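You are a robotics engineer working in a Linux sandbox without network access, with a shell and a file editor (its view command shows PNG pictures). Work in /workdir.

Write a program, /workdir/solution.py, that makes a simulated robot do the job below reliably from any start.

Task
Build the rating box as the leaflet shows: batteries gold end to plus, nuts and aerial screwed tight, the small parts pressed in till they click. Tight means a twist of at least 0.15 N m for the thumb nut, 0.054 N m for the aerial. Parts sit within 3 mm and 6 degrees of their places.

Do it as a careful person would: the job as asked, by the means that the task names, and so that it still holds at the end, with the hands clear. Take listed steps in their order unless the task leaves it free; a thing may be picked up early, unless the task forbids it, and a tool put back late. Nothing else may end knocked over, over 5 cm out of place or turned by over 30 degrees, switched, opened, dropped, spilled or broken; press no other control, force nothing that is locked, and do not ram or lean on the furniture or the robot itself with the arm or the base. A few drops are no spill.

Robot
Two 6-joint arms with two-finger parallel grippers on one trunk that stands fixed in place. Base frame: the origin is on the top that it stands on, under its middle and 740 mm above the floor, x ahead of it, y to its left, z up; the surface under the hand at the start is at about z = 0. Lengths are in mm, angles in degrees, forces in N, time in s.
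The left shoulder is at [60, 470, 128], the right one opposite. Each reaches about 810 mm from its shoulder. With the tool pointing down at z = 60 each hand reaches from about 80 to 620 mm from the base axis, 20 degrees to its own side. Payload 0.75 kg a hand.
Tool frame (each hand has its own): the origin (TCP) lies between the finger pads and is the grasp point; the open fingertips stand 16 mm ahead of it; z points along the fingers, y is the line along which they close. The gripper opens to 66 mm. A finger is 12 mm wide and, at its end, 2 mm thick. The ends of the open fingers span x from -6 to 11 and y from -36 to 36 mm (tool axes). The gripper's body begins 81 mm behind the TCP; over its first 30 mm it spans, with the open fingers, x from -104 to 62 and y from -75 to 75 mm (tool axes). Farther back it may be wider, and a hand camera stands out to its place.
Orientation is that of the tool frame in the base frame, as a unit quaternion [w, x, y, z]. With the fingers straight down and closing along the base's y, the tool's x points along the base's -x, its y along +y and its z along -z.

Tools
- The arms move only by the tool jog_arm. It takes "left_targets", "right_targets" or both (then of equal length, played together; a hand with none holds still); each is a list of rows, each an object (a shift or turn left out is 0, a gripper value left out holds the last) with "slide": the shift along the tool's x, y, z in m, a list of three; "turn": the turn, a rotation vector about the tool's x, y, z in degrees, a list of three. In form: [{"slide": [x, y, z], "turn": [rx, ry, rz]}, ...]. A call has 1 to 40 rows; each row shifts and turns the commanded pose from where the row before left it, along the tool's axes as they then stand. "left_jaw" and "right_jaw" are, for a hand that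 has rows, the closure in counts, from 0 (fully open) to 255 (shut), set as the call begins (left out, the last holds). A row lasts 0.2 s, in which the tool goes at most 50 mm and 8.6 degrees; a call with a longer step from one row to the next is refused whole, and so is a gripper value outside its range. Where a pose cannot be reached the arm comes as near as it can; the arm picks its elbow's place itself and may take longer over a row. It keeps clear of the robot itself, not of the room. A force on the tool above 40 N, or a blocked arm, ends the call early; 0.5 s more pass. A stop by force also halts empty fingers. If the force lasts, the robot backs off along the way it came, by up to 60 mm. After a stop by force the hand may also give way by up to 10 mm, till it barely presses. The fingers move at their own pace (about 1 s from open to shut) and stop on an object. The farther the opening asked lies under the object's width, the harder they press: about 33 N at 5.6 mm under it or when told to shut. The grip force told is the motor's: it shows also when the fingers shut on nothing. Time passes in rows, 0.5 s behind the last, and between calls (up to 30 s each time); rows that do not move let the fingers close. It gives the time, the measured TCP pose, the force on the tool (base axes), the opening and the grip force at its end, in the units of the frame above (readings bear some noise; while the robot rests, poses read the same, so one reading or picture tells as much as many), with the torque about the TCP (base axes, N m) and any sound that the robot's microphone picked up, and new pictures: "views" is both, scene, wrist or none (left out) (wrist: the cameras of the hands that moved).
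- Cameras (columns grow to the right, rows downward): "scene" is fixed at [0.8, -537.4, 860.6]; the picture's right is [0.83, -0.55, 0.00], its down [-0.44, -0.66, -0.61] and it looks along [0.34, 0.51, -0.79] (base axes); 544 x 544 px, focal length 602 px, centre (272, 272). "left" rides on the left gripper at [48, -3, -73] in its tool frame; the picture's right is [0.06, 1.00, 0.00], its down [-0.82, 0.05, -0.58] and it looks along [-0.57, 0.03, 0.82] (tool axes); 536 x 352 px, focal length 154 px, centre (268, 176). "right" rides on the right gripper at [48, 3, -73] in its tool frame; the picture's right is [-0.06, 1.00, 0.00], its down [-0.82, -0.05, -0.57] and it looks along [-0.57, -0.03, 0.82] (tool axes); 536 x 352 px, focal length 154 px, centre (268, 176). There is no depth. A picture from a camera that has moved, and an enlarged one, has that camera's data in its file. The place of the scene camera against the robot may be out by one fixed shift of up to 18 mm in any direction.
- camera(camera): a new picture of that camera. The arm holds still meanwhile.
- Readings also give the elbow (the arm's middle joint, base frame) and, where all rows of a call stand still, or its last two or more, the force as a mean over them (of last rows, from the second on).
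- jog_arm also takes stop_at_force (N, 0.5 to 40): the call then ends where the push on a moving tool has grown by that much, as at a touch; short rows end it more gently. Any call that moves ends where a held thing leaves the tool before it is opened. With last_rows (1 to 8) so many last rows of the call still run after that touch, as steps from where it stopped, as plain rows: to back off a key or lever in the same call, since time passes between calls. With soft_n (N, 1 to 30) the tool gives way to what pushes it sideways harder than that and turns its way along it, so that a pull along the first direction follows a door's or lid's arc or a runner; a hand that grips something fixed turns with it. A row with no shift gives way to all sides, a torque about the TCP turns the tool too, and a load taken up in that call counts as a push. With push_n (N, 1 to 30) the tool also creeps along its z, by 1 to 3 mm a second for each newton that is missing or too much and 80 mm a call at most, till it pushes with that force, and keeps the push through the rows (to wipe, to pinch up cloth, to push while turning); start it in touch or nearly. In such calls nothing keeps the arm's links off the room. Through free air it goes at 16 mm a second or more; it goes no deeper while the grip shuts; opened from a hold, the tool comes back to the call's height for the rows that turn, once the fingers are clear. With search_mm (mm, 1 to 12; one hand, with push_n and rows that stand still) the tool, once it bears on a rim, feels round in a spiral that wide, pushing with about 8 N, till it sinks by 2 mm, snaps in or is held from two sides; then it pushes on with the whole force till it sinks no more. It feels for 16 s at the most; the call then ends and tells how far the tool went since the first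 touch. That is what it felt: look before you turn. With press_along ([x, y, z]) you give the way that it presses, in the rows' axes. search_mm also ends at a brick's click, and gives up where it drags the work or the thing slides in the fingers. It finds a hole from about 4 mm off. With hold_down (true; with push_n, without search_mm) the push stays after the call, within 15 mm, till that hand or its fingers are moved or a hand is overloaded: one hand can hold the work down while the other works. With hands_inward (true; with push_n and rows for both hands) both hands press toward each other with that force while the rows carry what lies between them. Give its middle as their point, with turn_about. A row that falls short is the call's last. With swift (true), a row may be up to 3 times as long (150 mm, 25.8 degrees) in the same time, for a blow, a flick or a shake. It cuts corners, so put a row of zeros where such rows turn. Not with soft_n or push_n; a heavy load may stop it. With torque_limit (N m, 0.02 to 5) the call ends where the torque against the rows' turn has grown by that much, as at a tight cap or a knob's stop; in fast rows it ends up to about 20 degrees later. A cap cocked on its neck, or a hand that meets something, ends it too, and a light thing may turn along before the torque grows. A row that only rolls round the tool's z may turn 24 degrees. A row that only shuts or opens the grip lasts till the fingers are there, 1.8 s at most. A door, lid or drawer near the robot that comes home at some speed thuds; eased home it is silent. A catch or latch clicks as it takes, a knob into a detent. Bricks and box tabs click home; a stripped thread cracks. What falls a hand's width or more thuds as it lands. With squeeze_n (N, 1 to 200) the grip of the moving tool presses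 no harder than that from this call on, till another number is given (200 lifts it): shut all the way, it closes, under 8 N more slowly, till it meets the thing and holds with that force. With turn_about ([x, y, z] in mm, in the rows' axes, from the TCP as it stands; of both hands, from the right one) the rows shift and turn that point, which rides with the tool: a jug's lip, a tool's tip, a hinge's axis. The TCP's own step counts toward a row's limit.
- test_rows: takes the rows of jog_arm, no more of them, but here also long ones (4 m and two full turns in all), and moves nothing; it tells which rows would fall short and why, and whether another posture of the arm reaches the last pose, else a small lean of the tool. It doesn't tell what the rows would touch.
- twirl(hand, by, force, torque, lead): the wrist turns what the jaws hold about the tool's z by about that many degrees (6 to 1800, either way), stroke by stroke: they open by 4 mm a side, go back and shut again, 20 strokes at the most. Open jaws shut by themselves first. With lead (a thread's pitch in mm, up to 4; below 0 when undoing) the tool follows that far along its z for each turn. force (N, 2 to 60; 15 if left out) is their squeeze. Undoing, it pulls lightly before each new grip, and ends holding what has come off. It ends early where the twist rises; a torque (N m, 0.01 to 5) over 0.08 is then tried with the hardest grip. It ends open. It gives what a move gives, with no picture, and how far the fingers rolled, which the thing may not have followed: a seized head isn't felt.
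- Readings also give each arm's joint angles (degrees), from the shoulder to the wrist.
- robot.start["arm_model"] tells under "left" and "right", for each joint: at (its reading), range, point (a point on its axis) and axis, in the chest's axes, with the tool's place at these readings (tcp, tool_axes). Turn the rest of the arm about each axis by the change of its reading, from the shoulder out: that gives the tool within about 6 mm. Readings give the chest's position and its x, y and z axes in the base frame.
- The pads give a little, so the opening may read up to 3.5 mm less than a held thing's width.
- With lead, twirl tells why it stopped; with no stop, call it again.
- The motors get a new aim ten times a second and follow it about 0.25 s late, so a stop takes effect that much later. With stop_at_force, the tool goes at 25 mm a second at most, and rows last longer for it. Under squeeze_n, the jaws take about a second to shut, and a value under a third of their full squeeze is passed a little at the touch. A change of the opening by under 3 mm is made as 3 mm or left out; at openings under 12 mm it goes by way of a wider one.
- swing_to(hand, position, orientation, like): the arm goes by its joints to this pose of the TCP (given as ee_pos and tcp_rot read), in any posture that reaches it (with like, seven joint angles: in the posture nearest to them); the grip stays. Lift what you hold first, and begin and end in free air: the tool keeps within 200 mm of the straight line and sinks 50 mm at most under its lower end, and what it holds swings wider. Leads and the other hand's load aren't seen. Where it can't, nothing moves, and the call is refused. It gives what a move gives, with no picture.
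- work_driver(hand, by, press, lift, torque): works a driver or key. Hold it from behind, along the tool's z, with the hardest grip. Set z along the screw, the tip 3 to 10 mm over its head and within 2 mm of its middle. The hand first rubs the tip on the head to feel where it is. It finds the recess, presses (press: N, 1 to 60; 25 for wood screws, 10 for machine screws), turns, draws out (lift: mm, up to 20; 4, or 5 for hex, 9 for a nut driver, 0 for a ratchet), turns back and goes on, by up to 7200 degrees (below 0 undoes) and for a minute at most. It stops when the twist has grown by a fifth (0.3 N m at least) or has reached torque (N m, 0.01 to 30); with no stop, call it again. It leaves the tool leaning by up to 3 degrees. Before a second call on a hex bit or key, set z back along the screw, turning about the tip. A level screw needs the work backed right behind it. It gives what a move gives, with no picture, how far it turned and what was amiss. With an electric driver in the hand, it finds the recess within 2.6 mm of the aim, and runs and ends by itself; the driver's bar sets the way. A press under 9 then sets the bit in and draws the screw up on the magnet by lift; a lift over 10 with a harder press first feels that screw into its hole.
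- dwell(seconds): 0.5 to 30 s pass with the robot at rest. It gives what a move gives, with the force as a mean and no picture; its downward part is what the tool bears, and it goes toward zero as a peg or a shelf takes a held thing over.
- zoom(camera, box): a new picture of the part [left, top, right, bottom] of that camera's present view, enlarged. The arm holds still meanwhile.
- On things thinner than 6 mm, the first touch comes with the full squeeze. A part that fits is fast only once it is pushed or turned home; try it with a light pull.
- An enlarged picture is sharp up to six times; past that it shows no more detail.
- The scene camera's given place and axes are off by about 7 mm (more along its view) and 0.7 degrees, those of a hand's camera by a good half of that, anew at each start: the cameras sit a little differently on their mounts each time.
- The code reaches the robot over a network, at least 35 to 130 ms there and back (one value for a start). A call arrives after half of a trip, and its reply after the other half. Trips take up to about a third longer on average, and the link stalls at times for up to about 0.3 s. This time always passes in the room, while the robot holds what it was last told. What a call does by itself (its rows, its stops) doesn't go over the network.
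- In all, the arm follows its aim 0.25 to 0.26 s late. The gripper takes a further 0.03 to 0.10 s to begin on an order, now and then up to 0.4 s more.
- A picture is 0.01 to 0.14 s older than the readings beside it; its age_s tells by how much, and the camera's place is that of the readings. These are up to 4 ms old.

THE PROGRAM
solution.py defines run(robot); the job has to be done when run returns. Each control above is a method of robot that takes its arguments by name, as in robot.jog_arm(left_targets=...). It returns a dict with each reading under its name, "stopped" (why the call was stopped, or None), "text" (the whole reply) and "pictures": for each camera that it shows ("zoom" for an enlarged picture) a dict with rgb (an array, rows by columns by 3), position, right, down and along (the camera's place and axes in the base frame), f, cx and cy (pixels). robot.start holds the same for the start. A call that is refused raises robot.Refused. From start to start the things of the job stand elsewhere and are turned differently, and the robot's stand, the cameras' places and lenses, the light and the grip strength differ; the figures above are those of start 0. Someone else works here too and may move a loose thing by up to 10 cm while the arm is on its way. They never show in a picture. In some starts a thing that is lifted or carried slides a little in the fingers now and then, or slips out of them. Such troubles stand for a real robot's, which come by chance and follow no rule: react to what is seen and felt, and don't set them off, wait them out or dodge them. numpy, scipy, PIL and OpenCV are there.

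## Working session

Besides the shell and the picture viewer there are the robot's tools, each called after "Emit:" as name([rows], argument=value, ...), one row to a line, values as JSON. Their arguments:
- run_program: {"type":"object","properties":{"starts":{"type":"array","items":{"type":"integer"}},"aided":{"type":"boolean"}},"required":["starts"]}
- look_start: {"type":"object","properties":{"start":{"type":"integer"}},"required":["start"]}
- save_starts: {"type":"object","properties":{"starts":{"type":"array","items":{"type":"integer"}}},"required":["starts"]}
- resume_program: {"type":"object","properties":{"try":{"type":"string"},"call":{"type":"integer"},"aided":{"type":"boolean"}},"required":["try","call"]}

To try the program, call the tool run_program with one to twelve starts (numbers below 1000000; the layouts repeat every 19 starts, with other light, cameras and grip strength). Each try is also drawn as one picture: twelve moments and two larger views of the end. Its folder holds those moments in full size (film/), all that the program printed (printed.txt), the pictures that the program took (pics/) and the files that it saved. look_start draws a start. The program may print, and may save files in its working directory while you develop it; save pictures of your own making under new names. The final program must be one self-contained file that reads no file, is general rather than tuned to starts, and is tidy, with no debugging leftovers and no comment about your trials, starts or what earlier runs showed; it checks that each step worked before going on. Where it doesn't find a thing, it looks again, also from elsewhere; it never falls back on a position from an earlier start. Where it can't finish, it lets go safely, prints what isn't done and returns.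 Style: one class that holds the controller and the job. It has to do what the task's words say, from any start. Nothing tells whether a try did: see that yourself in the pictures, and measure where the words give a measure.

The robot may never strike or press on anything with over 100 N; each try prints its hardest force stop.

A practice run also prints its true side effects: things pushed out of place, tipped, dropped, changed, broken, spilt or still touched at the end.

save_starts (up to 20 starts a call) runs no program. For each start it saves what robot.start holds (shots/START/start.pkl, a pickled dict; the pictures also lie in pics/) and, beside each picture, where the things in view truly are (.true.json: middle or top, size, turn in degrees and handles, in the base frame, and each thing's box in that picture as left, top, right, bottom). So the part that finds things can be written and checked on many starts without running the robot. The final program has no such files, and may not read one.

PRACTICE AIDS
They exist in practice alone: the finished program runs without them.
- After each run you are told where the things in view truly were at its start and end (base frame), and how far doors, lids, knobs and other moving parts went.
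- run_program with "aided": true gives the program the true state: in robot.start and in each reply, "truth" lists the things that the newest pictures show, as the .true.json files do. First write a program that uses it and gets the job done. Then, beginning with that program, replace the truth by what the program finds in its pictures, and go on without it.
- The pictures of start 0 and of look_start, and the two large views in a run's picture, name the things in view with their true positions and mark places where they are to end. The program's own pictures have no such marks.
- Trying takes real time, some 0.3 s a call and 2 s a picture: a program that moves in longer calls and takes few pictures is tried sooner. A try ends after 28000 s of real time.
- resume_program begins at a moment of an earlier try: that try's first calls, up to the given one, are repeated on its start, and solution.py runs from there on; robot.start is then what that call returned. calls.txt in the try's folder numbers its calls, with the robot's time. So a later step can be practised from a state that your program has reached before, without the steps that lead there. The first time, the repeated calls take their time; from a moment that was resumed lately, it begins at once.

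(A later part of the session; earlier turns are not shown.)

Emit:
run_program(starts=[113,114,115,116,117,118,119,120,121,122,123,128])

```text
start 113: the program ran to its end; ended at 2023 s after 845 calls; force stops 0; side effects: none; picture: runs/077_start113/film.png
truly, at the start (base frame, mm): rating box chassis middle [361.0, -28.0, 33.0], turned 97.0 degrees; circuit board middle [174.0, 254.0, 22.0], turned -88.0 degrees; rating box hood middle [481.0, 40.0, 28.0], turned -91.0 degrees; battery middle [461.0, 303.0, 15.0], turned -67.0 degrees; battery middle [507.0, 323.0, 15.0], turned -67.0 degrees; radio module middle [250.0, -88.0, 8.0], turned -166.0 degrees; buzzer middle [269.0, 313.0, 8.0], turned 88.0 degrees; thumb nut middle [335.0, 267.0, 9.0], turned 45.0 degrees; thumb nut middle [422.0, -248.0, 9.0], turned 172.0 degrees; red push button middle [540.0, -329.0, 12.0], turned -34.0 degrees; orange push button middle [92.0, -71.0, 12.0], turned -177.0 degrees; yellow push button middle [256.0, -324.0, 12.0], turned 149.0 degrees; green push button middle [490.0, -213.0, 12.0], turned -99.0 degrees; blue push button middle [165.0, 32.0, 12.0], turned 157.0 degrees; volume knob middle [131.0, -256.0, 9.0], turned -146.0 degrees; lamp lens middle [368.0, -466.0, 10.0], turned 179.0 degrees
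truly, at the end (base frame, mm): rating box chassis middle [361.0, -28.0, 33.0], turned 96.0 degrees; rating box hood middle [360.0, -29.0, 37.0], turned 96.0 degrees; battery middle [365.0, -72.0, 21.0], turned 96.0 degrees; radio module middle [356.0, 8.0, 31.0], turned 96.0 degrees; buzzer middle [351.0, 60.0, 31.0], turned 71.0 degrees; thumb nut middle [345.0, 123.0, 62.0], turned -14.0 degrees; thumb nut middle [377.0, -180.0, 62.0], turned 131.0 degrees; red push button middle [364.0, -103.0, 54.0], turned 33.0 degrees; orange push button middle [360.0, -68.0, 54.0], turned -66.0 degrees; yellow push button middle [357.0, -33.0, 54.0], turned -161.0 degrees; green push button middle [353.0, 1.0, 54.0], turned -31.0 degrees; blue push button middle [349.0, 36.0, 54.0], turned 163.0 degrees; volume knob middle [368.0, -142.0, 62.0], turned -155.0 degrees; lamp lens middle [346.0, 68.0, 58.0], turned 5.0 degrees; aerial middle [343.0, 92.0, 90.0], turned 116.0 degrees; board rest middle [174.0, 254.0, 9.0], turned -88.0 degrees
The rating box is built.

start 114: the program ran to its end; ended at 1884 s after 813 calls; force stops 0; side effects: none; picture: runs/077_start114/film.png
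truly, at the start (base frame, mm): rating box chassis middle [363.0, 20.0, 33.0], turned -83.0 degrees; circuit board middle [309.0, 278.0, 22.0], turned -78.0 degrees; rating box hood middle [491.0, 26.0, 28.0], turned -88.0 degrees; battery middle [385.0, 309.0, 15.0], turned -77.0 degrees; battery middle [434.0, 320.0, 15.0], turned -77.0 degrees; radio module middle [129.0, 310.0, 8.0], turned -27.0 degrees; buzzer middle [198.0, 73.0, 8.0], turned -68.0 degrees; thumb nut middle [132.0, 98.0, 9.0], turned 162.0 degrees; thumb nut middle [186.0, 240.0, 9.0], turned -13.0 degrees; red push button middle [260.0, -108.0, 12.0], turned -95.0 degrees; orange push button middle [515.0, -377.0, 12.0], turned 170.0 degrees; yellow push button middle [415.0, -296.0, 12.0], turned 139.0 degrees; green push button middle [222.0, -285.0, 12.0], turned 146.0 degrees; blue push button middle [436.0, -383.0, 12.0], turned 160.0 degrees; volume knob middle [228.0, -176.0, 9.0], turned -62.0 degrees; lamp lens middle [249.0, 43.0, 10.0], turned -14.0 degrees
truly, at the end (base frame, mm): rating box chassis middle [363.0, 20.0, 33.0], turned -83.0 degrees; circuit board middle [370.0, -40.0, 24.0], turned -82.0 degrees; rating box hood middle [362.0, 20.0, 37.0], turned -83.0 degrees; battery middle [349.0, 127.0, 21.0], turned -83.0 degrees; battery middle [357.0, 63.0, 21.0], turned -83.0 degrees; thumb nut middle [382.0, -131.0, 62.0], turned 21.0 degrees; thumb nut middle [343.0, 170.0, 62.0], turned -32.0 degrees; red push button middle [357.0, 94.0, 54.0], turned -89.0 degrees; orange push button middle [361.0, 59.0, 54.0], turned -155.0 degrees; yellow push button middle [366.0, 25.0, 54.0], turned -171.0 degrees; green push button middle [370.0, -10.0, 54.0], turned 94.0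 degrees; blue push button middle [375.0, -45.0, 54.0], turned -131.0 degrees; volume knob middle [352.0, 133.0, 62.0], turned -72.0 degrees; lamp lens middle [379.0, -76.0, 58.0], turned -53.0 degrees; aerial middle [382.0, -100.0, 90.0], turned 168.0 degrees; board rest middle [309.0, 278.0, 9.0], turned -78.0 degrees
nut: the nut slipped out of the fingers
nut: the nut is not where it was
aerial: the aerial slipped out of the fingers
The rating box is built.

start 115: the program ran to its end; ended at 1728 s after 743 calls; force stops 0; side effects: none; picture: runs/077_start115/film.png
truly, at the start (base frame, mm): rating box chassis middle [321.0, -67.0, 33.0], turned -92.0 degrees; circuit board middle [206.0, 241.0, 22.0], turned -110.0 degrees; rating box hood middle [423.0, -17.0, 28.0], turned -92.0 degrees; battery middle [361.0, 235.0, 15.0], turned -116.0 degrees; battery middle [406.0, 213.0, 15.0], turned -116.0 degrees; radio module middle [489.0, 126.0, 8.0], turned -164.0 degrees; buzzer middle [241.0, 7.0, 8.0], turned 63.0 degrees; thumb nut middle [87.0, -34.0, 9.0], turned -54.0 degrees; thumb nut middle [178.0, 0.0, 9.0], turned -150.0 degrees; red push button middle [247.0, -376.0, 12.0], turned 155.0 degrees; orange push button middle [190.0, -159.0, 12.0], turned 32.0 degrees; yellow push button middle [204.0, -102.0, 12.0], turned 133.0 degrees; green push button middle [349.0, -508.0, 12.0], turned 175.0 degrees; blue push button middle [468.0, -226.0, 12.0], turned -8.0 degrees; volume knob middle [418.0, -228.0, 9.0], turned -152.0 degrees; lamp lens middle [276.0, -475.0, 10.0], turned 166.0 degrees
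truly, at the end (base frame, mm): rating box chassis middle [317.0, -69.0, 33.0], turned -92.0 degrees; rating box hood middle [316.0, -69.0, 37.0], turned -92.0 degrees; battery middle [319.0, -25.0, 21.0], turned -93.0 degrees; battery middle [321.0, 39.0, 21.0], turned -92.0 degrees; radio module middle [315.0, -105.0, 31.0], turned 87.0 degrees; thumb nut middle [311.0, -221.0, 62.0], turned -34.0 degrees; thumb nut middle [323.0, 83.0, 62.0], turned -168.0 degrees; red push button middle [323.0, 5.0, 54.0], turned 109.0 degrees; orange push button middle [322.0, -30.0, 54.0], turned 30.0 degrees; yellow push button middle [321.0, -65.0, 54.0], turned 131.0 degrees; green push button middle [319.0, -100.0, 54.0], turned -113.0 degrees; blue push button middle [318.0, -135.0, 54.0], turned -85.0 degrees; volume knob middle [325.0, 44.0, 62.0], turned -96.0 degrees; lamp lens middle [317.0, -167.0, 58.0], turned -138.0 degrees; aerial middle [316.0, -191.0, 90.0], turned 45.0 degrees; aerial holder middle [212.0, -295.0, 6.0], turned -101.0 degrees
The rating box is built.

start 116: the program ran to its end; ended at 2105 s after 859 calls; force stops 0; side effects: none; picture: runs/077_start116/film.png
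truly, at the start (base frame, mm): rating box chassis middle [296.0, 46.0, 33.0], turned 90.0 degrees; circuit board middle [232.0, 347.0, 22.0], turned -108.0 degrees; rating box hood middle [393.0, 8.0, 28.0], turned 89.0 degrees; battery middle [373.0, 258.0, 15.0], turned -94.0 degrees; battery middle [423.0, 255.0, 15.0], turned -94.0 degrees; radio module middle [356.0, 328.0, 8.0], turned 180.0 degrees; buzzer middle [468.0, 161.0, 8.0], turned 106.0 degrees; thumb nut middle [134.0, -181.0, 9.0], turned -107.0 degrees; thumb nut middle [282.0, -194.0, 9.0], turned -138.0 degrees; red push button middle [337.0, -233.0, 12.0], turned 146.0 degrees; orange push button middle [92.0, -297.0, 12.0], turned 159.0 degrees; yellow push button middle [410.0, -228.0, 12.0], turned 18.0 degrees; green push button middle [196.0, 2.0, 12.0], turned -51.0 degrees; blue push button middle [503.0, -268.0, 12.0], turned 147.0 degrees; volume knob middle [312.0, -350.0, 9.0], turned 124.0 degrees; lamp lens middle [226.0, -312.0, 10.0], turned 95.0 degrees
truly, at the end (base frame, mm): rating box chassis middle [294.0, 46.0, 33.0], turned 90.0 degrees; circuit board middle [294.0, 106.0, 24.0], turned 90.0 degrees; rating box hood middle [294.0, 45.0, 37.0], turned 90.0 degrees; battery middle [294.0, -62.0, 21.0], turned 90.0 degrees; radio module middle [294.0, 82.0, 31.0], turned 90.0 degrees; buzzer middle [294.0, 134.0, 31.0], turned -152.0 degrees; thumb nut middle [295.0, 198.0, 62.0], turned 75.0 degrees; thumb nut middle [294.0, -106.0, 62.0], turned -161.0 degrees; red push button middle [290.0, -29.0, 54.0], turned 162.0 degrees; orange push button middle [290.0, 6.0, 54.0], turned 23.0 degrees; yellow push button middle [290.0, 41.0, 54.0], turned 79.0 degrees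; green push button middle [290.0, 76.0, 54.0], turned -51.0 degrees; blue push button middle [290.0, 111.0, 54.0], turned -149.0 degrees; volume knob middle [290.0, -68.0, 62.0], turned 165.0 degrees; lamp lens middle [290.0, 143.0, 58.0], turned 174.0 degrees; aerial middle [291.0, 167.0, 90.0], turned 107.0 degrees
nut: the nut slipped out of the fingers
nut: the nut slipped out of the fingers
The rating box is built.

start 117: the program ran to its end; ended at 1965 s after 821 calls; force stops 0; side effects: none; picture: runs/077_start117/film.png
truly, at the start (base frame, mm): rating box chassis middle [315.0, 88.0, 33.0], turned -88.0 degrees; circuit board middle [178.0, 341.0, 22.0], turned -75.0 degrees; rating box hood middle [408.0, -7.0, 28.0], turned -92.0 degrees; battery middle [430.0, 322.0, 15.0], turned -77.0 degrees; battery middle [479.0, 334.0, 15.0], turned -77.0 degrees; radio module middle [266.0, 311.0, 8.0], turned 0.0 degrees; buzzer middle [258.0, -146.0, 8.0], turned -137.0 degrees; thumb nut middle [310.0, -130.0, 9.0], turned 48.0 degrees; thumb nut middle [160.0, 122.0, 9.0], turned 67.0 degrees; red push button middle [140.0, -239.0, 12.0], turned -126.0 degrees; orange push button middle [473.0, -240.0, 12.0], turned 63.0 degrees; yellow push button middle [385.0, -293.0, 12.0], turned 105.0 degrees; green push button middle [220.0, 68.0, 12.0], turned -22.0 degrees; blue push button middle [135.0, -46.0, 12.0], turned 28.0 degrees; volume knob middle [133.0, -169.0, 9.0], turned -47.0 degrees; lamp lens middle [149.0, 61.0, 10.0], turned 150.0 degrees
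truly, at the end (base frame, mm): rating box chassis middle [309.0, 90.0, 33.0], turned -86.0 degrees; rating box hood middle [309.0, 89.0, 38.0], turned -87.0 degrees; battery middle [302.0, 198.0, 21.0], turned -86.0 degrees; battery middle [306.0, 134.0, 22.0], turned -87.0 degrees; radio module middle [311.0, 53.0, 31.0], turned -85.0 degrees; thumb nut middle [318.0, -62.0, 62.0], turned 8.0 degrees; thumb nut middle [299.0, 242.0, 62.0], turned 80.0 degrees; red push button middle [308.0, 164.0, 54.0], turned 143.0 degrees; orange push button middle [310.0, 129.0, 54.0], turned -155.0 degrees; yellow push button middle [312.0, 94.0, 54.0], turned 94.0 degrees; green push button middle [314.0, 59.0, 54.0], turned -19.0 degrees; blue push button middle [317.0, 24.0, 54.0], turned 16.0 degrees; volume knob middle [306.0, 203.0, 62.0], turned -45.0 degrees; lamp lens middle [318.0, -8.0, 58.0], turned -43.0 degrees; aerial middle [320.0, -32.0, 90.0], turned 142.0 degrees; board rest middle [178.0, 341.0, 9.0], turned -75.0 degrees
aerial: the aerial did not stay in its place
The rating box is built.

start 118: the program ran to its end; ended at 1548 s after 714 calls; force stops 0; side effects: none; picture: runs/077_start118/film.png
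truly, at the start (base frame, mm): rating box chassis middle [241.0, -2.0, 33.0], turned -88.0 degrees; circuit board middle [174.0, 294.0, 22.0], turned -122.0 degrees; rating box hood middle [397.0, -5.0, 28.0], turned -93.0 degrees; battery middle [286.0, 302.0, 15.0], turned -114.0 degrees; battery middle [331.0, 282.0, 15.0], turned -114.0 degrees; radio module middle [117.0, -35.0, 8.0], turned -144.0 degrees; buzzer middle [423.0, 261.0, 8.0], turned -76.0 degrees; thumb nut middle [47.0, 130.0, 9.0], turned 24.0 degrees; thumb nut middle [66.0, -76.0, 9.0], turned -93.0 degrees; red push button middle [224.0, -254.0, 12.0], turned 176.0 degrees; orange push button middle [386.0, -254.0, 12.0], turned -131.0 degrees; yellow push button middle [7.0, -115.0, 12.0], turned 88.0 degrees; green push button middle [161.0, -349.0, 12.0], turned -29.0 degrees; blue push button middle [250.0, -361.0, 12.0], turned -5.0 degrees; volume knob middle [-3.0, 119.0, 9.0], turned -178.0 degrees; lamp lens middle [342.0, -34.0, 10.0], turned 6.0 degrees
truly, at the end (base frame, mm): rating box chassis middle [242.0, -3.0, 33.0], turned -88.0 degrees; circuit board middle [245.0, -62.0, 24.0], turned -88.0 degrees; rating box hood middle [241.0, -3.0, 37.0], turned -88.0 degrees; battery middle [240.0, 41.0, 21.0], turned -88.0 degrees; battery middle [238.0, 105.0, 21.0], turned -88.0 degrees; buzzer middle [246.0, -90.0, 31.0], turned -121.0 degrees; thumb nut middle [236.0, 149.0, 62.0], turned -65.0 degrees; thumb nut middle [248.0, -155.0, 62.0], turned -120.0 degrees; red push button middle [242.0, 71.0, 54.0], turned -107.0 degrees; orange push button middle [244.0, 36.0, 54.0], turned -90.0 degrees; yellow push button middle [245.0, 1.0, 54.0], turned -58.0 degrees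; green push button middle [247.0, -34.0, 54.0], turned -143.0 degrees; blue push button middle [248.0, -68.0, 54.0], turned 42.0 degrees; volume knob middle [241.0, 110.0, 62.0], turned -10.0 degrees; lamp lens middle [249.0, -100.0, 58.0], turned -19.0 degrees; aerial middle [250.0, -124.0, 90.0], turned 20.0 degrees
radio: the radio is not where it was
The rating box is built.

start 119: the program ran to its end; ended at 1569 s after 681 calls; force stops 0; side effects: none; picture: runs/077_start119/film.png
truly, at the start (base frame, mm): rating box chassis middle [340.0, -39.0, 33.0], turned -90.0 degrees; rating box hood middle [440.0, -80.0, 28.0], turned -90.0 degrees; battery middle [349.0, 230.0, 15.0], turned -94.0 degrees; battery middle [399.0, 227.0, 15.0], turned -94.0 degrees; radio module middle [220.0, -37.0, 8.0], turned 165.0 degrees; buzzer middle [328.0, 163.0, 8.0], turned -149.0 degrees; thumb nut middle [272.0, -309.0, 9.0], turned -178.0 degrees; thumb nut middle [215.0, -150.0, 9.0], turned 7.0 degrees; red push button middle [457.0, -400.0, 12.0], turned 101.0 degrees; orange push button middle [87.0, -335.0, 12.0], turned -73.0 degrees; yellow push button middle [440.0, -312.0, 12.0], turned 131.0 degrees; green push button middle [277.0, -438.0, 12.0], turned -136.0 degrees; blue push button middle [454.0, -471.0, 12.0], turned 11.0 degrees; volume knob middle [359.0, -387.0, 9.0], turned -159.0 degrees; aerial middle [128.0, -255.0, 42.0], turned 166.0 degrees; module holder middle [205.0, 50.0, 6.0], turned -90.0 degrees
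truly, at the end (base frame, mm): rating box chassis middle [339.0, -39.0, 33.0], turned -89.0 degrees; rating box hood middle [339.0, -40.0, 37.0], turned -89.0 degrees; battery middle [338.0, 69.0, 22.0], turned -89.0 degrees; battery middle [339.0, 5.0, 21.0], turned -89.0 degrees; buzzer middle [340.0, -127.0, 31.0], turned -119.0 degrees; thumb nut middle [341.0, -191.0, 62.0], turned 63.0 degrees; red push button middle [342.0, 34.0, 54.0], turned 145.0 degrees; orange push button middle [343.0, -1.0, 54.0], turned 139.0 degrees; yellow push button middle [343.0, -36.0, 54.0], turned -108.0 degrees; green push button middle [343.0, -71.0, 54.0], turned -63.0 degrees; blue push button middle [344.0, -106.0, 54.0], turned 83.0 degrees; volume knob middle [342.0, 73.0, 62.0], turned -174.0 degrees; lamp lens middle [344.0, -138.0, 58.0], turned -141.0 degrees; aerial middle [344.0, -162.0, 90.0], turned 16.0 degrees; board rest middle [147.0, 224.0, 9.0], turned -124.0 degrees; aerial holder middle [134.0, -231.0, 6.0], turned -104.0 degrees
The rating box is built.

start 120: the program ran to its end; ended at 1991 s after 878 calls; force stops 0; side effects: none; picture: runs/077_start120/film.png
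truly, at the start (base frame, mm): rating box chassis middle [211.0, 63.0, 33.0], turned 96.0 degrees; circuit board middle [34.0, 296.0, 22.0], turned -67.0 degrees; rating box hood middle [331.0, 32.0, 28.0], turned -93.0 degrees; battery middle [242.0, 342.0, 15.0], turned -107.0 degrees; battery middle [290.0, 327.0, 15.0], turned -107.0 degrees; radio module middle [113.0, 66.0, 8.0], turned -152.0 degrees; buzzer middle [360.0, 285.0, 8.0], turned 86.0 degrees; thumb nut middle [77.0, -72.0, 9.0], turned 113.0 degrees; thumb nut middle [84.0, -5.0, 9.0], turned -18.0 degrees; red push button middle [213.0, -243.0, 12.0], turned 68.0 degrees; orange push button middle [301.0, -370.0, 12.0], turned 64.0 degrees; yellow push button middle [290.0, -171.0, 12.0], turned -10.0 degrees; green push button middle [135.0, -305.0, 12.0], turned 79.0 degrees; blue push button middle [78.0, -289.0, 12.0], turned -47.0 degrees; volume knob middle [261.0, -294.0, 9.0], turned 140.0 degrees; lamp lens middle [372.0, -216.0, 10.0], turned -147.0 degrees
truly, at the end (base frame, mm): rating box chassis middle [211.0, 62.0, 33.0], turned 96.0 degrees; rating box hood middle [211.0, 63.0, 37.0], turned 96.0 degrees; battery middle [216.0, 19.0, 22.0], turned 95.0 degrees; battery middle [222.0, -45.0, 21.0], turned 95.0 degrees; buzzer middle [202.0, 150.0, 31.0], turned 85.0 degrees; thumb nut middle [227.0, -89.0, 62.0], turned -172.0 degrees; thumb nut middle [195.0, 213.0, 62.0], turned -135.0 degrees; red push button middle [214.0, -11.0, 54.0], turned 77.0 degrees; orange push button middle [211.0, 24.0, 54.0], turned 137.0 degrees; yellow push button middle [207.0, 58.0, 54.0], turned 40.0 degrees; green push button middle [204.0, 93.0, 54.0], turned -35.0 degrees; blue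 push button middle [200.0, 128.0, 54.0], turned 156.0 degrees; volume knob middle [219.0, -50.0, 62.0], turned 161.0 degrees; lamp lens middle [197.0, 160.0, 58.0], turned -117.0 degrees; aerial middle [194.0, 184.0, 90.0], turned 70.0 degrees; cell cradle middle [265.0, 336.0, 5.0], turned -107.0 degrees
blue: the blue slipped out of the fingers
The rating box is built.

start 121: the program ran to its end; ended at 1739 s after 746 calls; force stops 0; side effects: none; picture: runs/077_start121/film.png
truly, at the start (base frame, mm): rating box chassis middle [346.0, 82.0, 33.0], turned -96.0 degrees; circuit board middle [307.0, 442.0, 22.0], turned -93.0 degrees; rating box hood middle [479.0, 155.0, 28.0], turned 92.0 degrees; battery middle [369.0, 382.0, 15.0], turned -87.0 degrees; battery middle [419.0, 385.0, 15.0], turned -87.0 degrees; radio module middle [91.0, 264.0, 8.0], turned -21.0 degrees; buzzer middle [418.0, 487.0, 8.0], turned 154.0 degrees; thumb nut middle [164.0, 205.0, 9.0], turned -56.0 degrees; thumb nut middle [428.0, -171.0, 9.0], turned -111.0 degrees; red push button middle [295.0, -329.0, 12.0], turned 81.0 degrees; orange push button middle [488.0, -170.0, 12.0], turned 125.0 degrees; yellow push button middle [475.0, -80.0, 12.0], turned -115.0 degrees; green push button middle [332.0, -214.0, 12.0], turned -81.0 degrees; blue push button middle [239.0, 139.0, 12.0], turned -123.0 degrees; volume knob middle [242.0, -224.0, 9.0], turned -116.0 degrees; lamp lens middle [230.0, -8.0, 10.0], turned 21.0 degrees
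truly, at the end (base frame, mm): rating box chassis middle [345.0, 82.0, 33.0], turned -96.0 degrees; circuit board middle [338.0, 23.0, 24.0], turned -96.0 degrees; rating box hood middle [345.0, 83.0, 37.0], turned -96.0 degrees; battery middle [356.0, 189.0, 21.0], turned -96.0 degrees; battery middle [349.0, 126.0, 21.0], turned -96.0 degrees; buzzer middle [335.0, -5.0, 31.0], turned 87.0 degrees; thumb nut middle [360.0, 233.0, 62.0], turned -61.0 degrees; thumb nut middle [329.0, -69.0, 62.0], turned -137.0 degrees; red push button middle [356.0, 156.0, 54.0], turned -171.0 degrees; orange push button middle [353.0, 121.0, 54.0], turned -157.0 degrees; yellow push button middle [349.0, 86.0, 54.0], turned -90.0 degrees; green push button middle [345.0, 51.0, 54.0], turned -11.0 degrees; blue push button middle [342.0, 17.0, 54.0], turned -160.0 degrees; volume knob middle [360.0, 195.0, 62.0], turned -65.0 degrees; lamp lens middle [339.0, -15.0, 58.0], turned 80.0 degrees; aerial middle [336.0, -39.0, 91.0], turned 167.0 degrees
red: the red slipped out of the fingers
The rating box is built.

start 122: the program ran to its end; ended at 1720 s after 759 calls; force stops 0; side effects: none; picture: runs/077_start122/film.png
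truly, at the start (base frame, mm): rating box chassis middle [327.0, -10.0, 33.0], turned -89.0 degrees; circuit board middle [170.0, 259.0, 22.0], turned -69.0 degrees; rating box hood middle [447.0, -172.0, 28.0], turned -77.0 degrees; battery middle [356.0, 240.0, 15.0], turned -89.0 degrees; battery middle [406.0, 241.0, 15.0], turned -89.0 degrees; radio module middle [175.0, -135.0, 8.0], turned -90.0 degrees; buzzer middle [283.0, 233.0, 8.0], turned 122.0 degrees; thumb nut middle [146.0, 53.0, 9.0], turned -60.0 degrees; thumb nut middle [477.0, 122.0, 9.0], turned -56.0 degrees; red push button middle [129.0, -174.0, 12.0], turned 89.0 degrees; orange push button middle [274.0, -366.0, 12.0], turned 65.0 degrees; yellow push button middle [92.0, -341.0, 12.0], turned 15.0 degrees; green push button middle [44.0, -280.0, 12.0], turned 150.0 degrees; blue push button middle [202.0, -49.0, 12.0], turned -36.0 degrees; volume knob middle [428.0, 115.0, 9.0], turned 54.0 degrees; lamp lens middle [86.0, -140.0, 10.0], turned 64.0 degrees
truly, at the end (base frame, mm): rating box chassis middle [326.0, -10.0, 33.0], turned -89.0 degrees; rating box hood middle [326.0, -10.0, 37.0], turned -89.0 degrees; battery middle [325.0, 98.0, 21.0], turned -89.0 degrees; battery middle [326.0, 34.0, 21.0], turned -89.0 degrees; buzzer middle [327.0, -98.0, 31.0], turned 47.0 degrees; thumb nut middle [329.0, -162.0, 62.0], turned 130.0 degrees; thumb nut middle [324.0, 142.0, 62.0], turned 48.0 degrees; red push button middle [329.0, 64.0, 54.0], turned 15.0 degrees; orange push button middle [330.0, 29.0, 54.0], turned 22.0 degrees; yellow push button middle [330.0, -6.0, 54.0], turned 85.0 degrees; green push button middle [331.0, -41.0, 54.0], turned -18.0 degrees; blue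 push button middle [331.0, -76.0, 54.0], turned -33.0 degrees; volume knob middle [329.0, 103.0, 62.0], turned 21.0 degrees; lamp lens middle [331.0, -108.0, 58.0], turned -171.0 degrees; aerial middle [332.0, -132.0, 90.0], turned 56.0 degrees; board rest middle [170.0, 259.0, 9.0], turned -69.0 degrees
yellow: the yellow is not where it was
The rating box is built.

start 123: the program ran to its end; ended at 1791 s after 735 calls; force stops 0; side effects: none; picture: runs/077_start123/film.png
truly, at the start (base frame, mm): rating box chassis middle [315.0, -30.0, 33.0], turned -90.0 degrees; circuit board middle [248.0, 297.0, 22.0], turned -91.0 degrees; rating box hood middle [422.0, 10.0, 28.0], turned -81.0 degrees; battery middle [318.0, 273.0, 15.0], turned -107.0 degrees; battery middle [366.0, 258.0, 15.0], turned -107.0 degrees; radio module middle [452.0, 258.0, 8.0], turned -52.0 degrees; buzzer middle [157.0, -21.0, 8.0], turned 96.0 degrees; thumb nut middle [287.0, -236.0, 9.0], turned 155.0 degrees; thumb nut middle [242.0, -33.0, 9.0], turned 56.0 degrees; red push button middle [144.0, -131.0, 12.0], turned 128.0 degrees; orange push button middle [436.0, -230.0, 12.0], turned -8.0 degrees; yellow push button middle [294.0, -285.0, 12.0], turned 68.0 degrees; blue push button middle [469.0, -368.0, 12.0], turned -57.0 degrees; volume knob middle [356.0, -443.0, 9.0], turned 169.0 degrees; lamp lens middle [218.0, -84.0, 10.0], turned -2.0 degrees; aerial middle [175.0, -259.0, 42.0], turned 144.0 degrees
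truly, at the end (base frame, mm): rating box chassis middle [314.0, -30.0, 33.0], turned -90.0 degrees; circuit board middle [314.0, -91.0, 24.0], turned -90.0 degrees; rating box hood middle [314.0, -30.0, 37.0], turned -90.0 degrees; battery middle [315.0, 14.0, 22.0], turned -90.0 degrees; battery middle [315.0, 78.0, 21.0], turned -91.0 degrees; thumb nut middle [314.0, -182.0, 62.0], turned -4.0 degrees; thumb nut middle [315.0, 122.0, 62.0], turned 43.0 degrees; red push button middle [318.0, 44.0, 54.0], turned 113.0 degrees; orange push button middle [318.0, 9.0, 54.0], turned 31.0 degrees; yellow push button middle [318.0, -26.0, 54.0], turned 113.0 degrees; green push button middle [318.0, -61.0, 54.0], turned -62.0 degrees; blue push button middle [318.0, -96.0, 54.0], turned 12.0 degrees; volume knob middle [318.0, 83.0, 62.0], turned -71.0 degrees; lamp lens middle [318.0, -128.0, 58.0], turned -44.0 degrees; aerial middle [318.0, -152.0, 90.0], turned 11.0 degrees; aerial holder middle [191.0, -239.0, 6.0], turned -125.0 degrees
radio: the fingers missed the radio
The rating box is built.

start 128: the program ran to its end; ended at 2329 s after 949 calls; force stops 0; side effects: none; picture: runs/077_start128/film.png
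truly, at the start (base frame, mm): rating box chassis middle [362.0, 137.0, 33.0], turned -88.0 degrees; circuit board middle [207.0, 428.0, 22.0], turned -95.0 degrees; rating box hood middle [485.0, 165.0, 28.0], turned 89.0 degrees; battery middle [426.0, 419.0, 15.0], turned -119.0 degrees; radio module middle [191.0, 107.0, 8.0], turned 126.0 degrees; buzzer middle [109.0, 41.0, 8.0], turned -12.0 degrees; thumb nut middle [85.0, 182.0, 9.0], turned -146.0 degrees; thumb nut middle [250.0, 17.0, 9.0], turned -140.0 degrees; red push button middle [208.0, -289.0, 12.0], turned -73.0 degrees; orange push button middle [384.0, -112.0, 12.0], turned 6.0 degrees; yellow push button middle [538.0, -166.0, 12.0], turned -146.0 degrees; green push button middle [466.0, -160.0, 12.0], turned -98.0 degrees; blue push button middle [326.0, -80.0, 12.0], turned 165.0 degrees; volume knob middle [105.0, -61.0, 9.0], turned 140.0 degrees; lamp lens middle [273.0, -51.0, 10.0], turned 105.0 degrees; aerial middle [261.0, -176.0, 42.0], turned -177.0 degrees
truly, at the end (base frame, mm): rating box chassis middle [359.0, 138.0, 33.0], turned -89.0 degrees; circuit board middle [360.0, 78.0, 24.0], turned -89.0 degrees; rating box hood middle [358.0, 138.0, 37.0], turned -89.0 degrees; battery middle [357.0, 246.0, 21.0], turned -89.0 degrees; thumb nut middle [356.0, 290.0, 62.0], turned -159.0 degrees; thumb nut middle [361.0, -14.0, 62.0], turned -27.0 degrees; red push button middle [361.0, 212.0, 54.0], turned -42.0 degrees; orange push button middle [361.0, 177.0, 54.0], turned -27.0 degrees; yellow push button middle [362.0, 142.0, 54.0], turned -117.0 degrees; green push button middle [363.0, 107.0, 54.0], turned 4.0 degrees; blue push button middle [363.0, 72.0, 54.0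], turned 172.0 degrees; volume knob middle [360.0, 251.0, 62.0], turned 174.0 degrees; lamp lens middle [364.0, 40.0, 58.0], turned 150.0 degrees; aerial middle [364.0, 16.0, 90.0], turned -108.0 degrees; board rest middle [207.0, 428.0, 9.0], turned -95.0 degrees; module holder middle [255.0, 250.0, 6.0], turned -90.0 degrees
hood: the hood slipped out of the fingers
nut: the nut slipped out of the fingers
yellow: the yellow is not where it was
The rating box is built.
```

View /workdir/runs/077_start119/film.png

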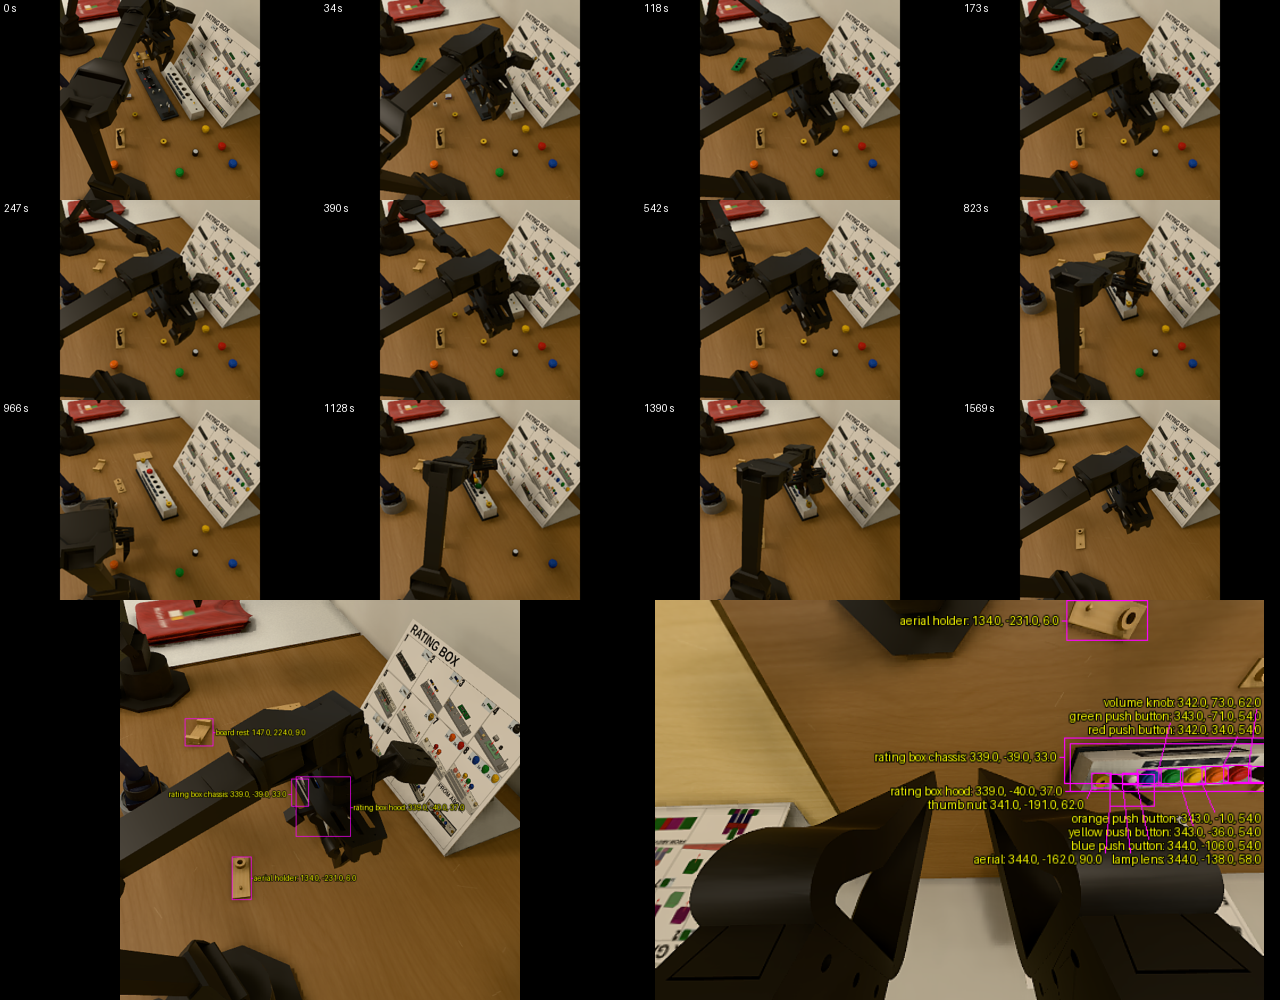

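View /workdir/runs/077_start117/film.png

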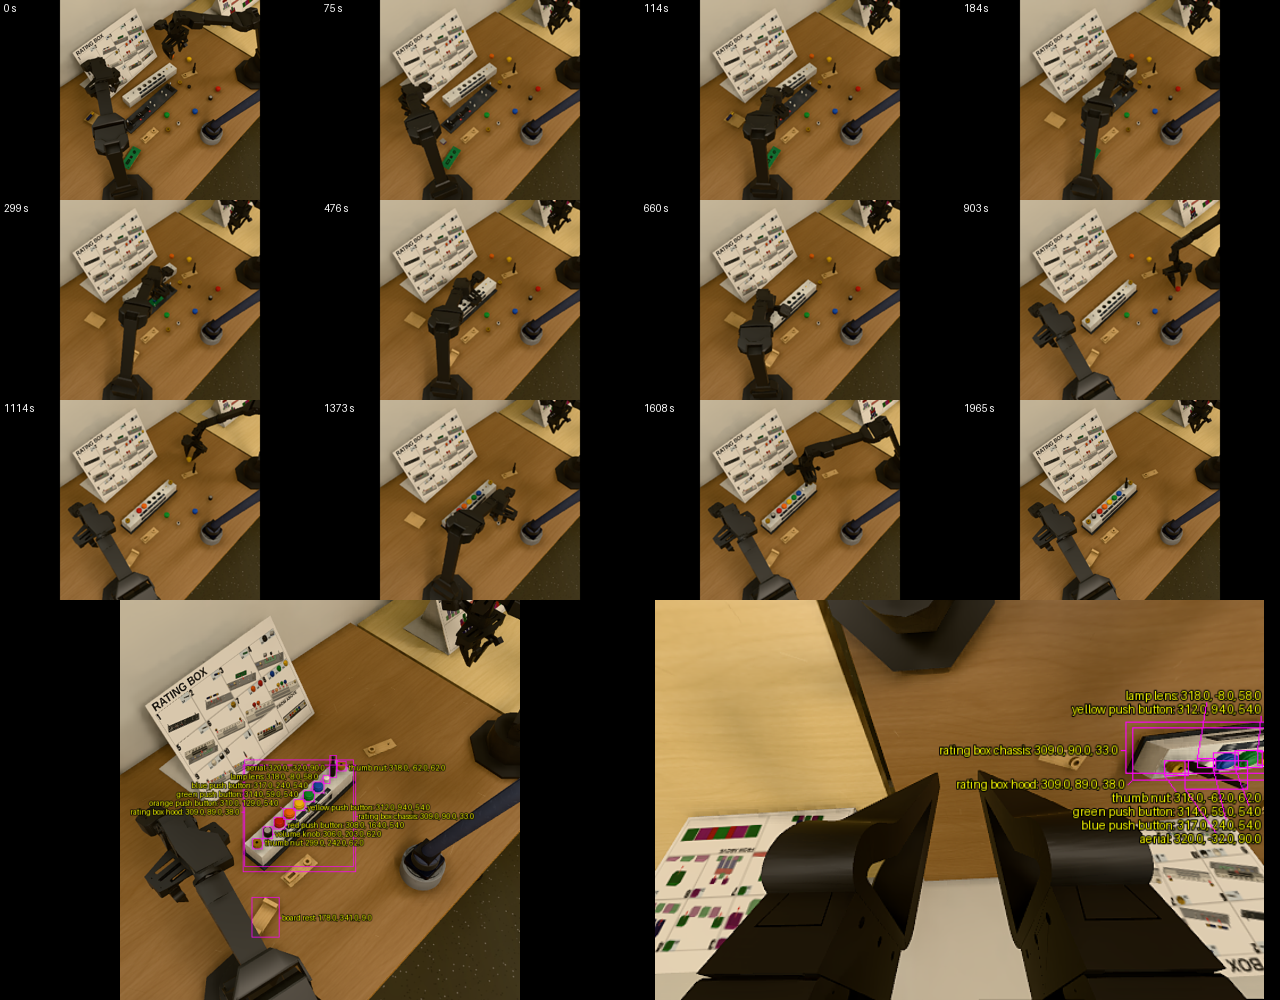

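```bash
cd /workdir; ls runs/077_start117 | head -20; cat dev/raw.py; cat dev/lift.py; for s in 114 117; do echo == $s; grep -n -v -E "jog_arm$|zoom$|camera$" runs/077_start$s/calls.txt | head -20; done
```

```text
calls.txt
film
film.png
pics
printed.txt
solution.py
"""montage of a plain run's pictures: RUN cols firstcall lastcall"""
import sys,glob,os,json
from PIL import Image,ImageDraw
run,cols,a,b=sys.argv[1],*map(int,sys.argv[2:5]); sc=float(sys.argv[5]) if len(sys.argv)>5 else .6
calls=[l.split() for l in open(f'/workdir/runs/{run}/calls.txt')]; z=[c for c in calls if c[3]=='zoom']
P=sorted(glob.glob(f'/workdir/runs/{run}/pics/*_zoom.png'),key=lambda f:int(os.path.basename(f).split('_')[0]))
L=[(c,f) for c,f in zip(z,P) if a<=int(c[0])<=b]; w,h=int(536*sc),int(352*sc)
o=Image.new('RGB',(cols*w,-(-len(L)//cols)*h))
for i,(c,f) in enumerate(L):
    d=json.load(open(f[:-3]+'json')); im=Image.open(f).convert('RGB').point(lambda v:255*(v/255)**.75).resize((w,h),Image.LANCZOS)
    ImageDraw.Draw(im).text((2,2),f"{c[0]} {c[1]}s {[round(x) for x in d['position']]}",fill=(255,255,0)); o.paste(im,((i%cols)*w,(i//cols)*h))
o.save('/workdir/v/a.png'); print(len(z),len(P),len(L))
import glob,re,sys,numpy as np
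num=lambda s:[float(x) for x in re.findall(r'-?\d+\.?\d*',s)]
R={'nut':[],'aerial':[]}
for f in sorted(glob.glob(f'/workdir/runs/{sys.argv[1]}/log.txt')):
    kind=None; push=None
    for l in open(f):
        if ' STEP ' in l: kind=l.split()[-1]
        if 'HOVER' in l: pad=num(l.split('pad')[1].split(']')[0]); q=num(l.split(' q ')[1].split(']')[0])
        if 'PUSH' in l and ' off ' in l: push=num(l.split('off')[1].split(']')[0])
        if 'RUNDOWN' in l and 'from z' in l and push and kind in R:
            z=num(l.split('from z')[1].split('drift')[0])[0]; R[kind].append((round(z-(53+push[2]+{'nut':12.6,'aerial':24}[kind]+pad[2]),1),int(q[1]),int(l.split()[2]))); push=None
for k,v in R.items():
    v=np.array(v); print(k,len(v),'rise percentiles',np.percentile(v[:,0],[0,10,50,90,100]).round(1),'turned',np.percentile(v[:,2],[0,10,50,90,100]).round())
    print('  top',sorted(map(tuple,v.tolist()))[-6:])
== 114
== 117
```

```bash
cd /workdir && cat runs/077_start117/printed.txt; python dev/raw.py 077_start117 4 715 790 .62; awk '$1>=715 && $1<=790' runs/077_start117/calls.txt | tr '\n' ';'
```

```text
aerial: the aerial did not stay in its place
The rating box is built.
162 162 16
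715 1669.7 s zoom;716 1671.7 s jog_arm;717 1671.8 s zoom;718 1675.0 s jog_arm;719 1677.7 s jog_arm;720 1677.7 s zoom;721 1684.4 s jog_arm;722 1688.3 s jog_arm;723 1688.3 s zoom;724 1692.2 s jog_arm;725 1696.9 s jog_arm;726 1697.0 s zoom;727 1723.3 s jog_arm;728 1729.5 s jog_arm;729 1729.6 s zoom;730 1733.2 s jog_arm;731 1736.7 s jog_arm;732 1736.8 s zoom;733 1740.8 s jog_arm;734 1742.1 s jog_arm;735 1743.5 s jog_arm;736 1745.4 s jog_arm;737 1747.8 s jog_arm;738 1747.9 s zoom;739 1751.4 s jog_arm;740 1754.0 s jog_arm;741 1755.4 s jog_arm;742 1756.8 s jog_arm;743 1758.5 s jog_arm;744 1760.1 s jog_arm;745 1770.6 s jog_arm;746 1770.7 s zoom;747 1773.8 s jog_arm;748 1773.9 s zoom;749 1777.3 s jog_arm;750 1778.7 s jog_arm;751 1779.6 s jog_arm;752 1781.0 s jog_arm;753 1782.9 s jog_arm;754 1787.8 s jog_arm;755 1787.8 s zoom;756 1791.2 s jog_arm;757 1793.8 s jog_arm;758 1795.0 s jog_arm;759 1796.1 s jog_arm;760 1797.7 s jog_arm;761 1799.3 s jog_arm;762 1803.9 s jog_arm;763 1804.0 s zoom;764 1807.3 s jog_arm;765 1807.4 s zoom;766 1811.0 s jog_arm;767 1812.9 s jog_arm;768 1813.9 s jog_arm;769 1815.3 s jog_arm;770 1817.1 s jog_arm;771 1820.2 s jog_arm;772 1820.3 s zoom;773 1824.3 s jog_arm;774 1824.3 s zoom;775 1828.7 s jog_arm;776 1832.5 s jog_arm;777 1835.2 s jog_arm;778 1835.3 s zoom;779 1837.2 s jog_arm;780 1842.1 s jog_arm;781 1843.3 s jog_arm;782 1846.2 s jog_arm;783 1856.8 s jog_arm;784 1858.0 s jog_arm;785 1861.1 s jog_arm;786 1870.5 s jog_arm;787 1871.7 s jog_arm;788 1874.8 s jog_arm;789 1885.8 s jog_arm;790 1887.0 s jog_arm;
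```

View /workdir/v/a.png

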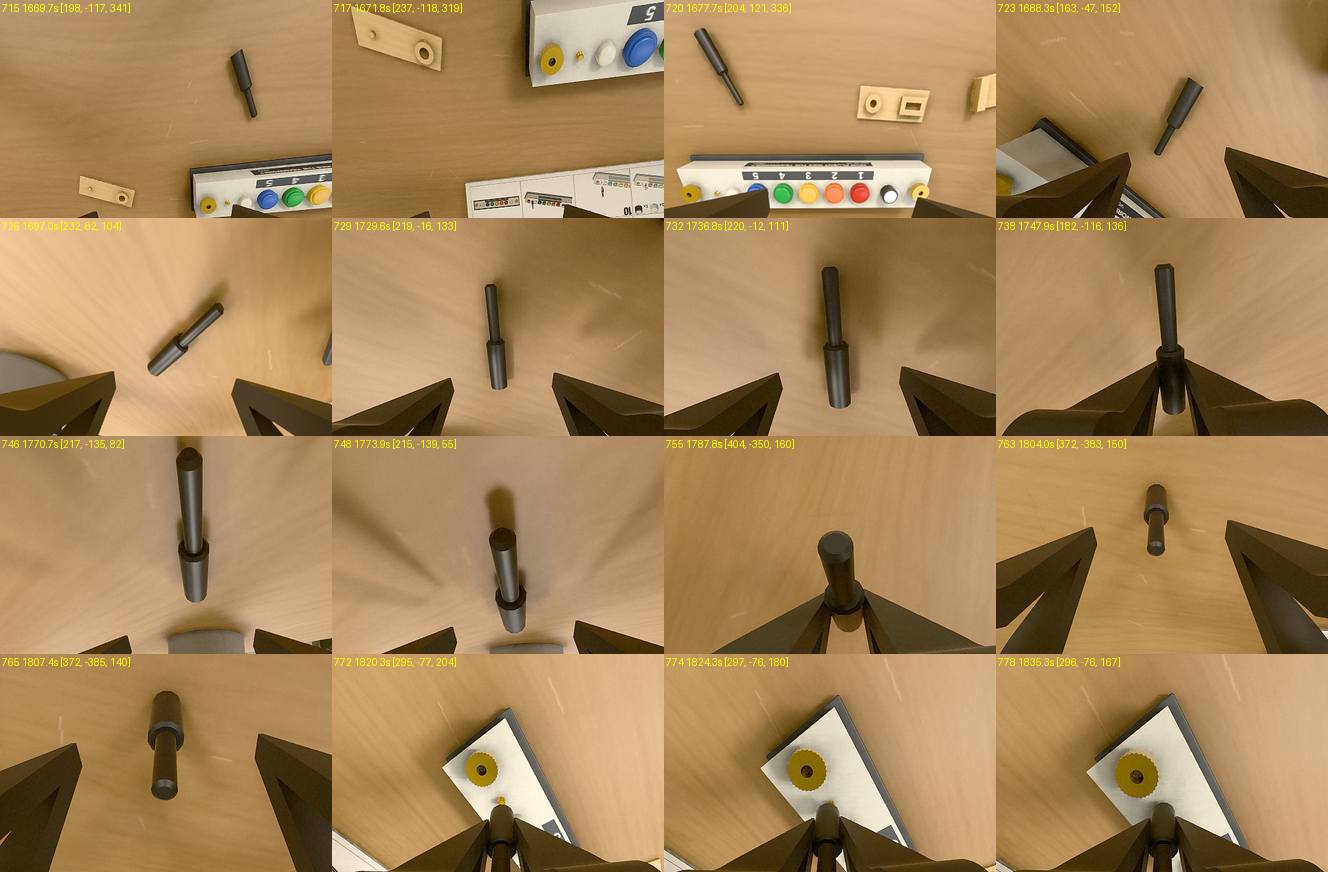

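```bash
cd /workdir && python dev/raw.py 077_start117 3 675 714 .8; awk '$1>=675 && $1<=714' runs/077_start117/calls.txt | tr '\n' ';'
```

```text
162 162 9
675 1549.5 s jog_arm;676 1553.4 s jog_arm;677 1557.2 s jog_arm;678 1560.9 s jog_arm;679 1564.7 s jog_arm;680 1568.5 s jog_arm;681 1572.3 s jog_arm;682 1576.1 s jog_arm;683 1578.9 s jog_arm;684 1579.0 s zoom;685 1596.7 s jog_arm;686 1596.8 s zoom;687 1598.7 s jog_arm;688 1600.3 s jog_arm;689 1600.4 s zoom;690 1604.3 s jog_arm;691 1607.9 s jog_arm;692 1611.7 s jog_arm;693 1614.5 s jog_arm;694 1614.5 s zoom;695 1616.5 s jog_arm;696 1622.2 s jog_arm;697 1623.5 s jog_arm;698 1626.5 s jog_arm;699 1635.4 s jog_arm;700 1636.9 s jog_arm;701 1639.1 s jog_arm;702 1640.3 s jog_arm;703 1640.3 s zoom;704 1640.7 s zoom;705 1642.5 s jog_arm;706 1643.6 s jog_arm;707 1643.7 s zoom;708 1648.6 s jog_arm;709 1648.6 s zoom;710 1653.9 s jog_arm;711 1657.6 s jog_arm;712 1657.7 s zoom;713 1666.9 s jog_arm;714 1669.6 s jog_arm;
```

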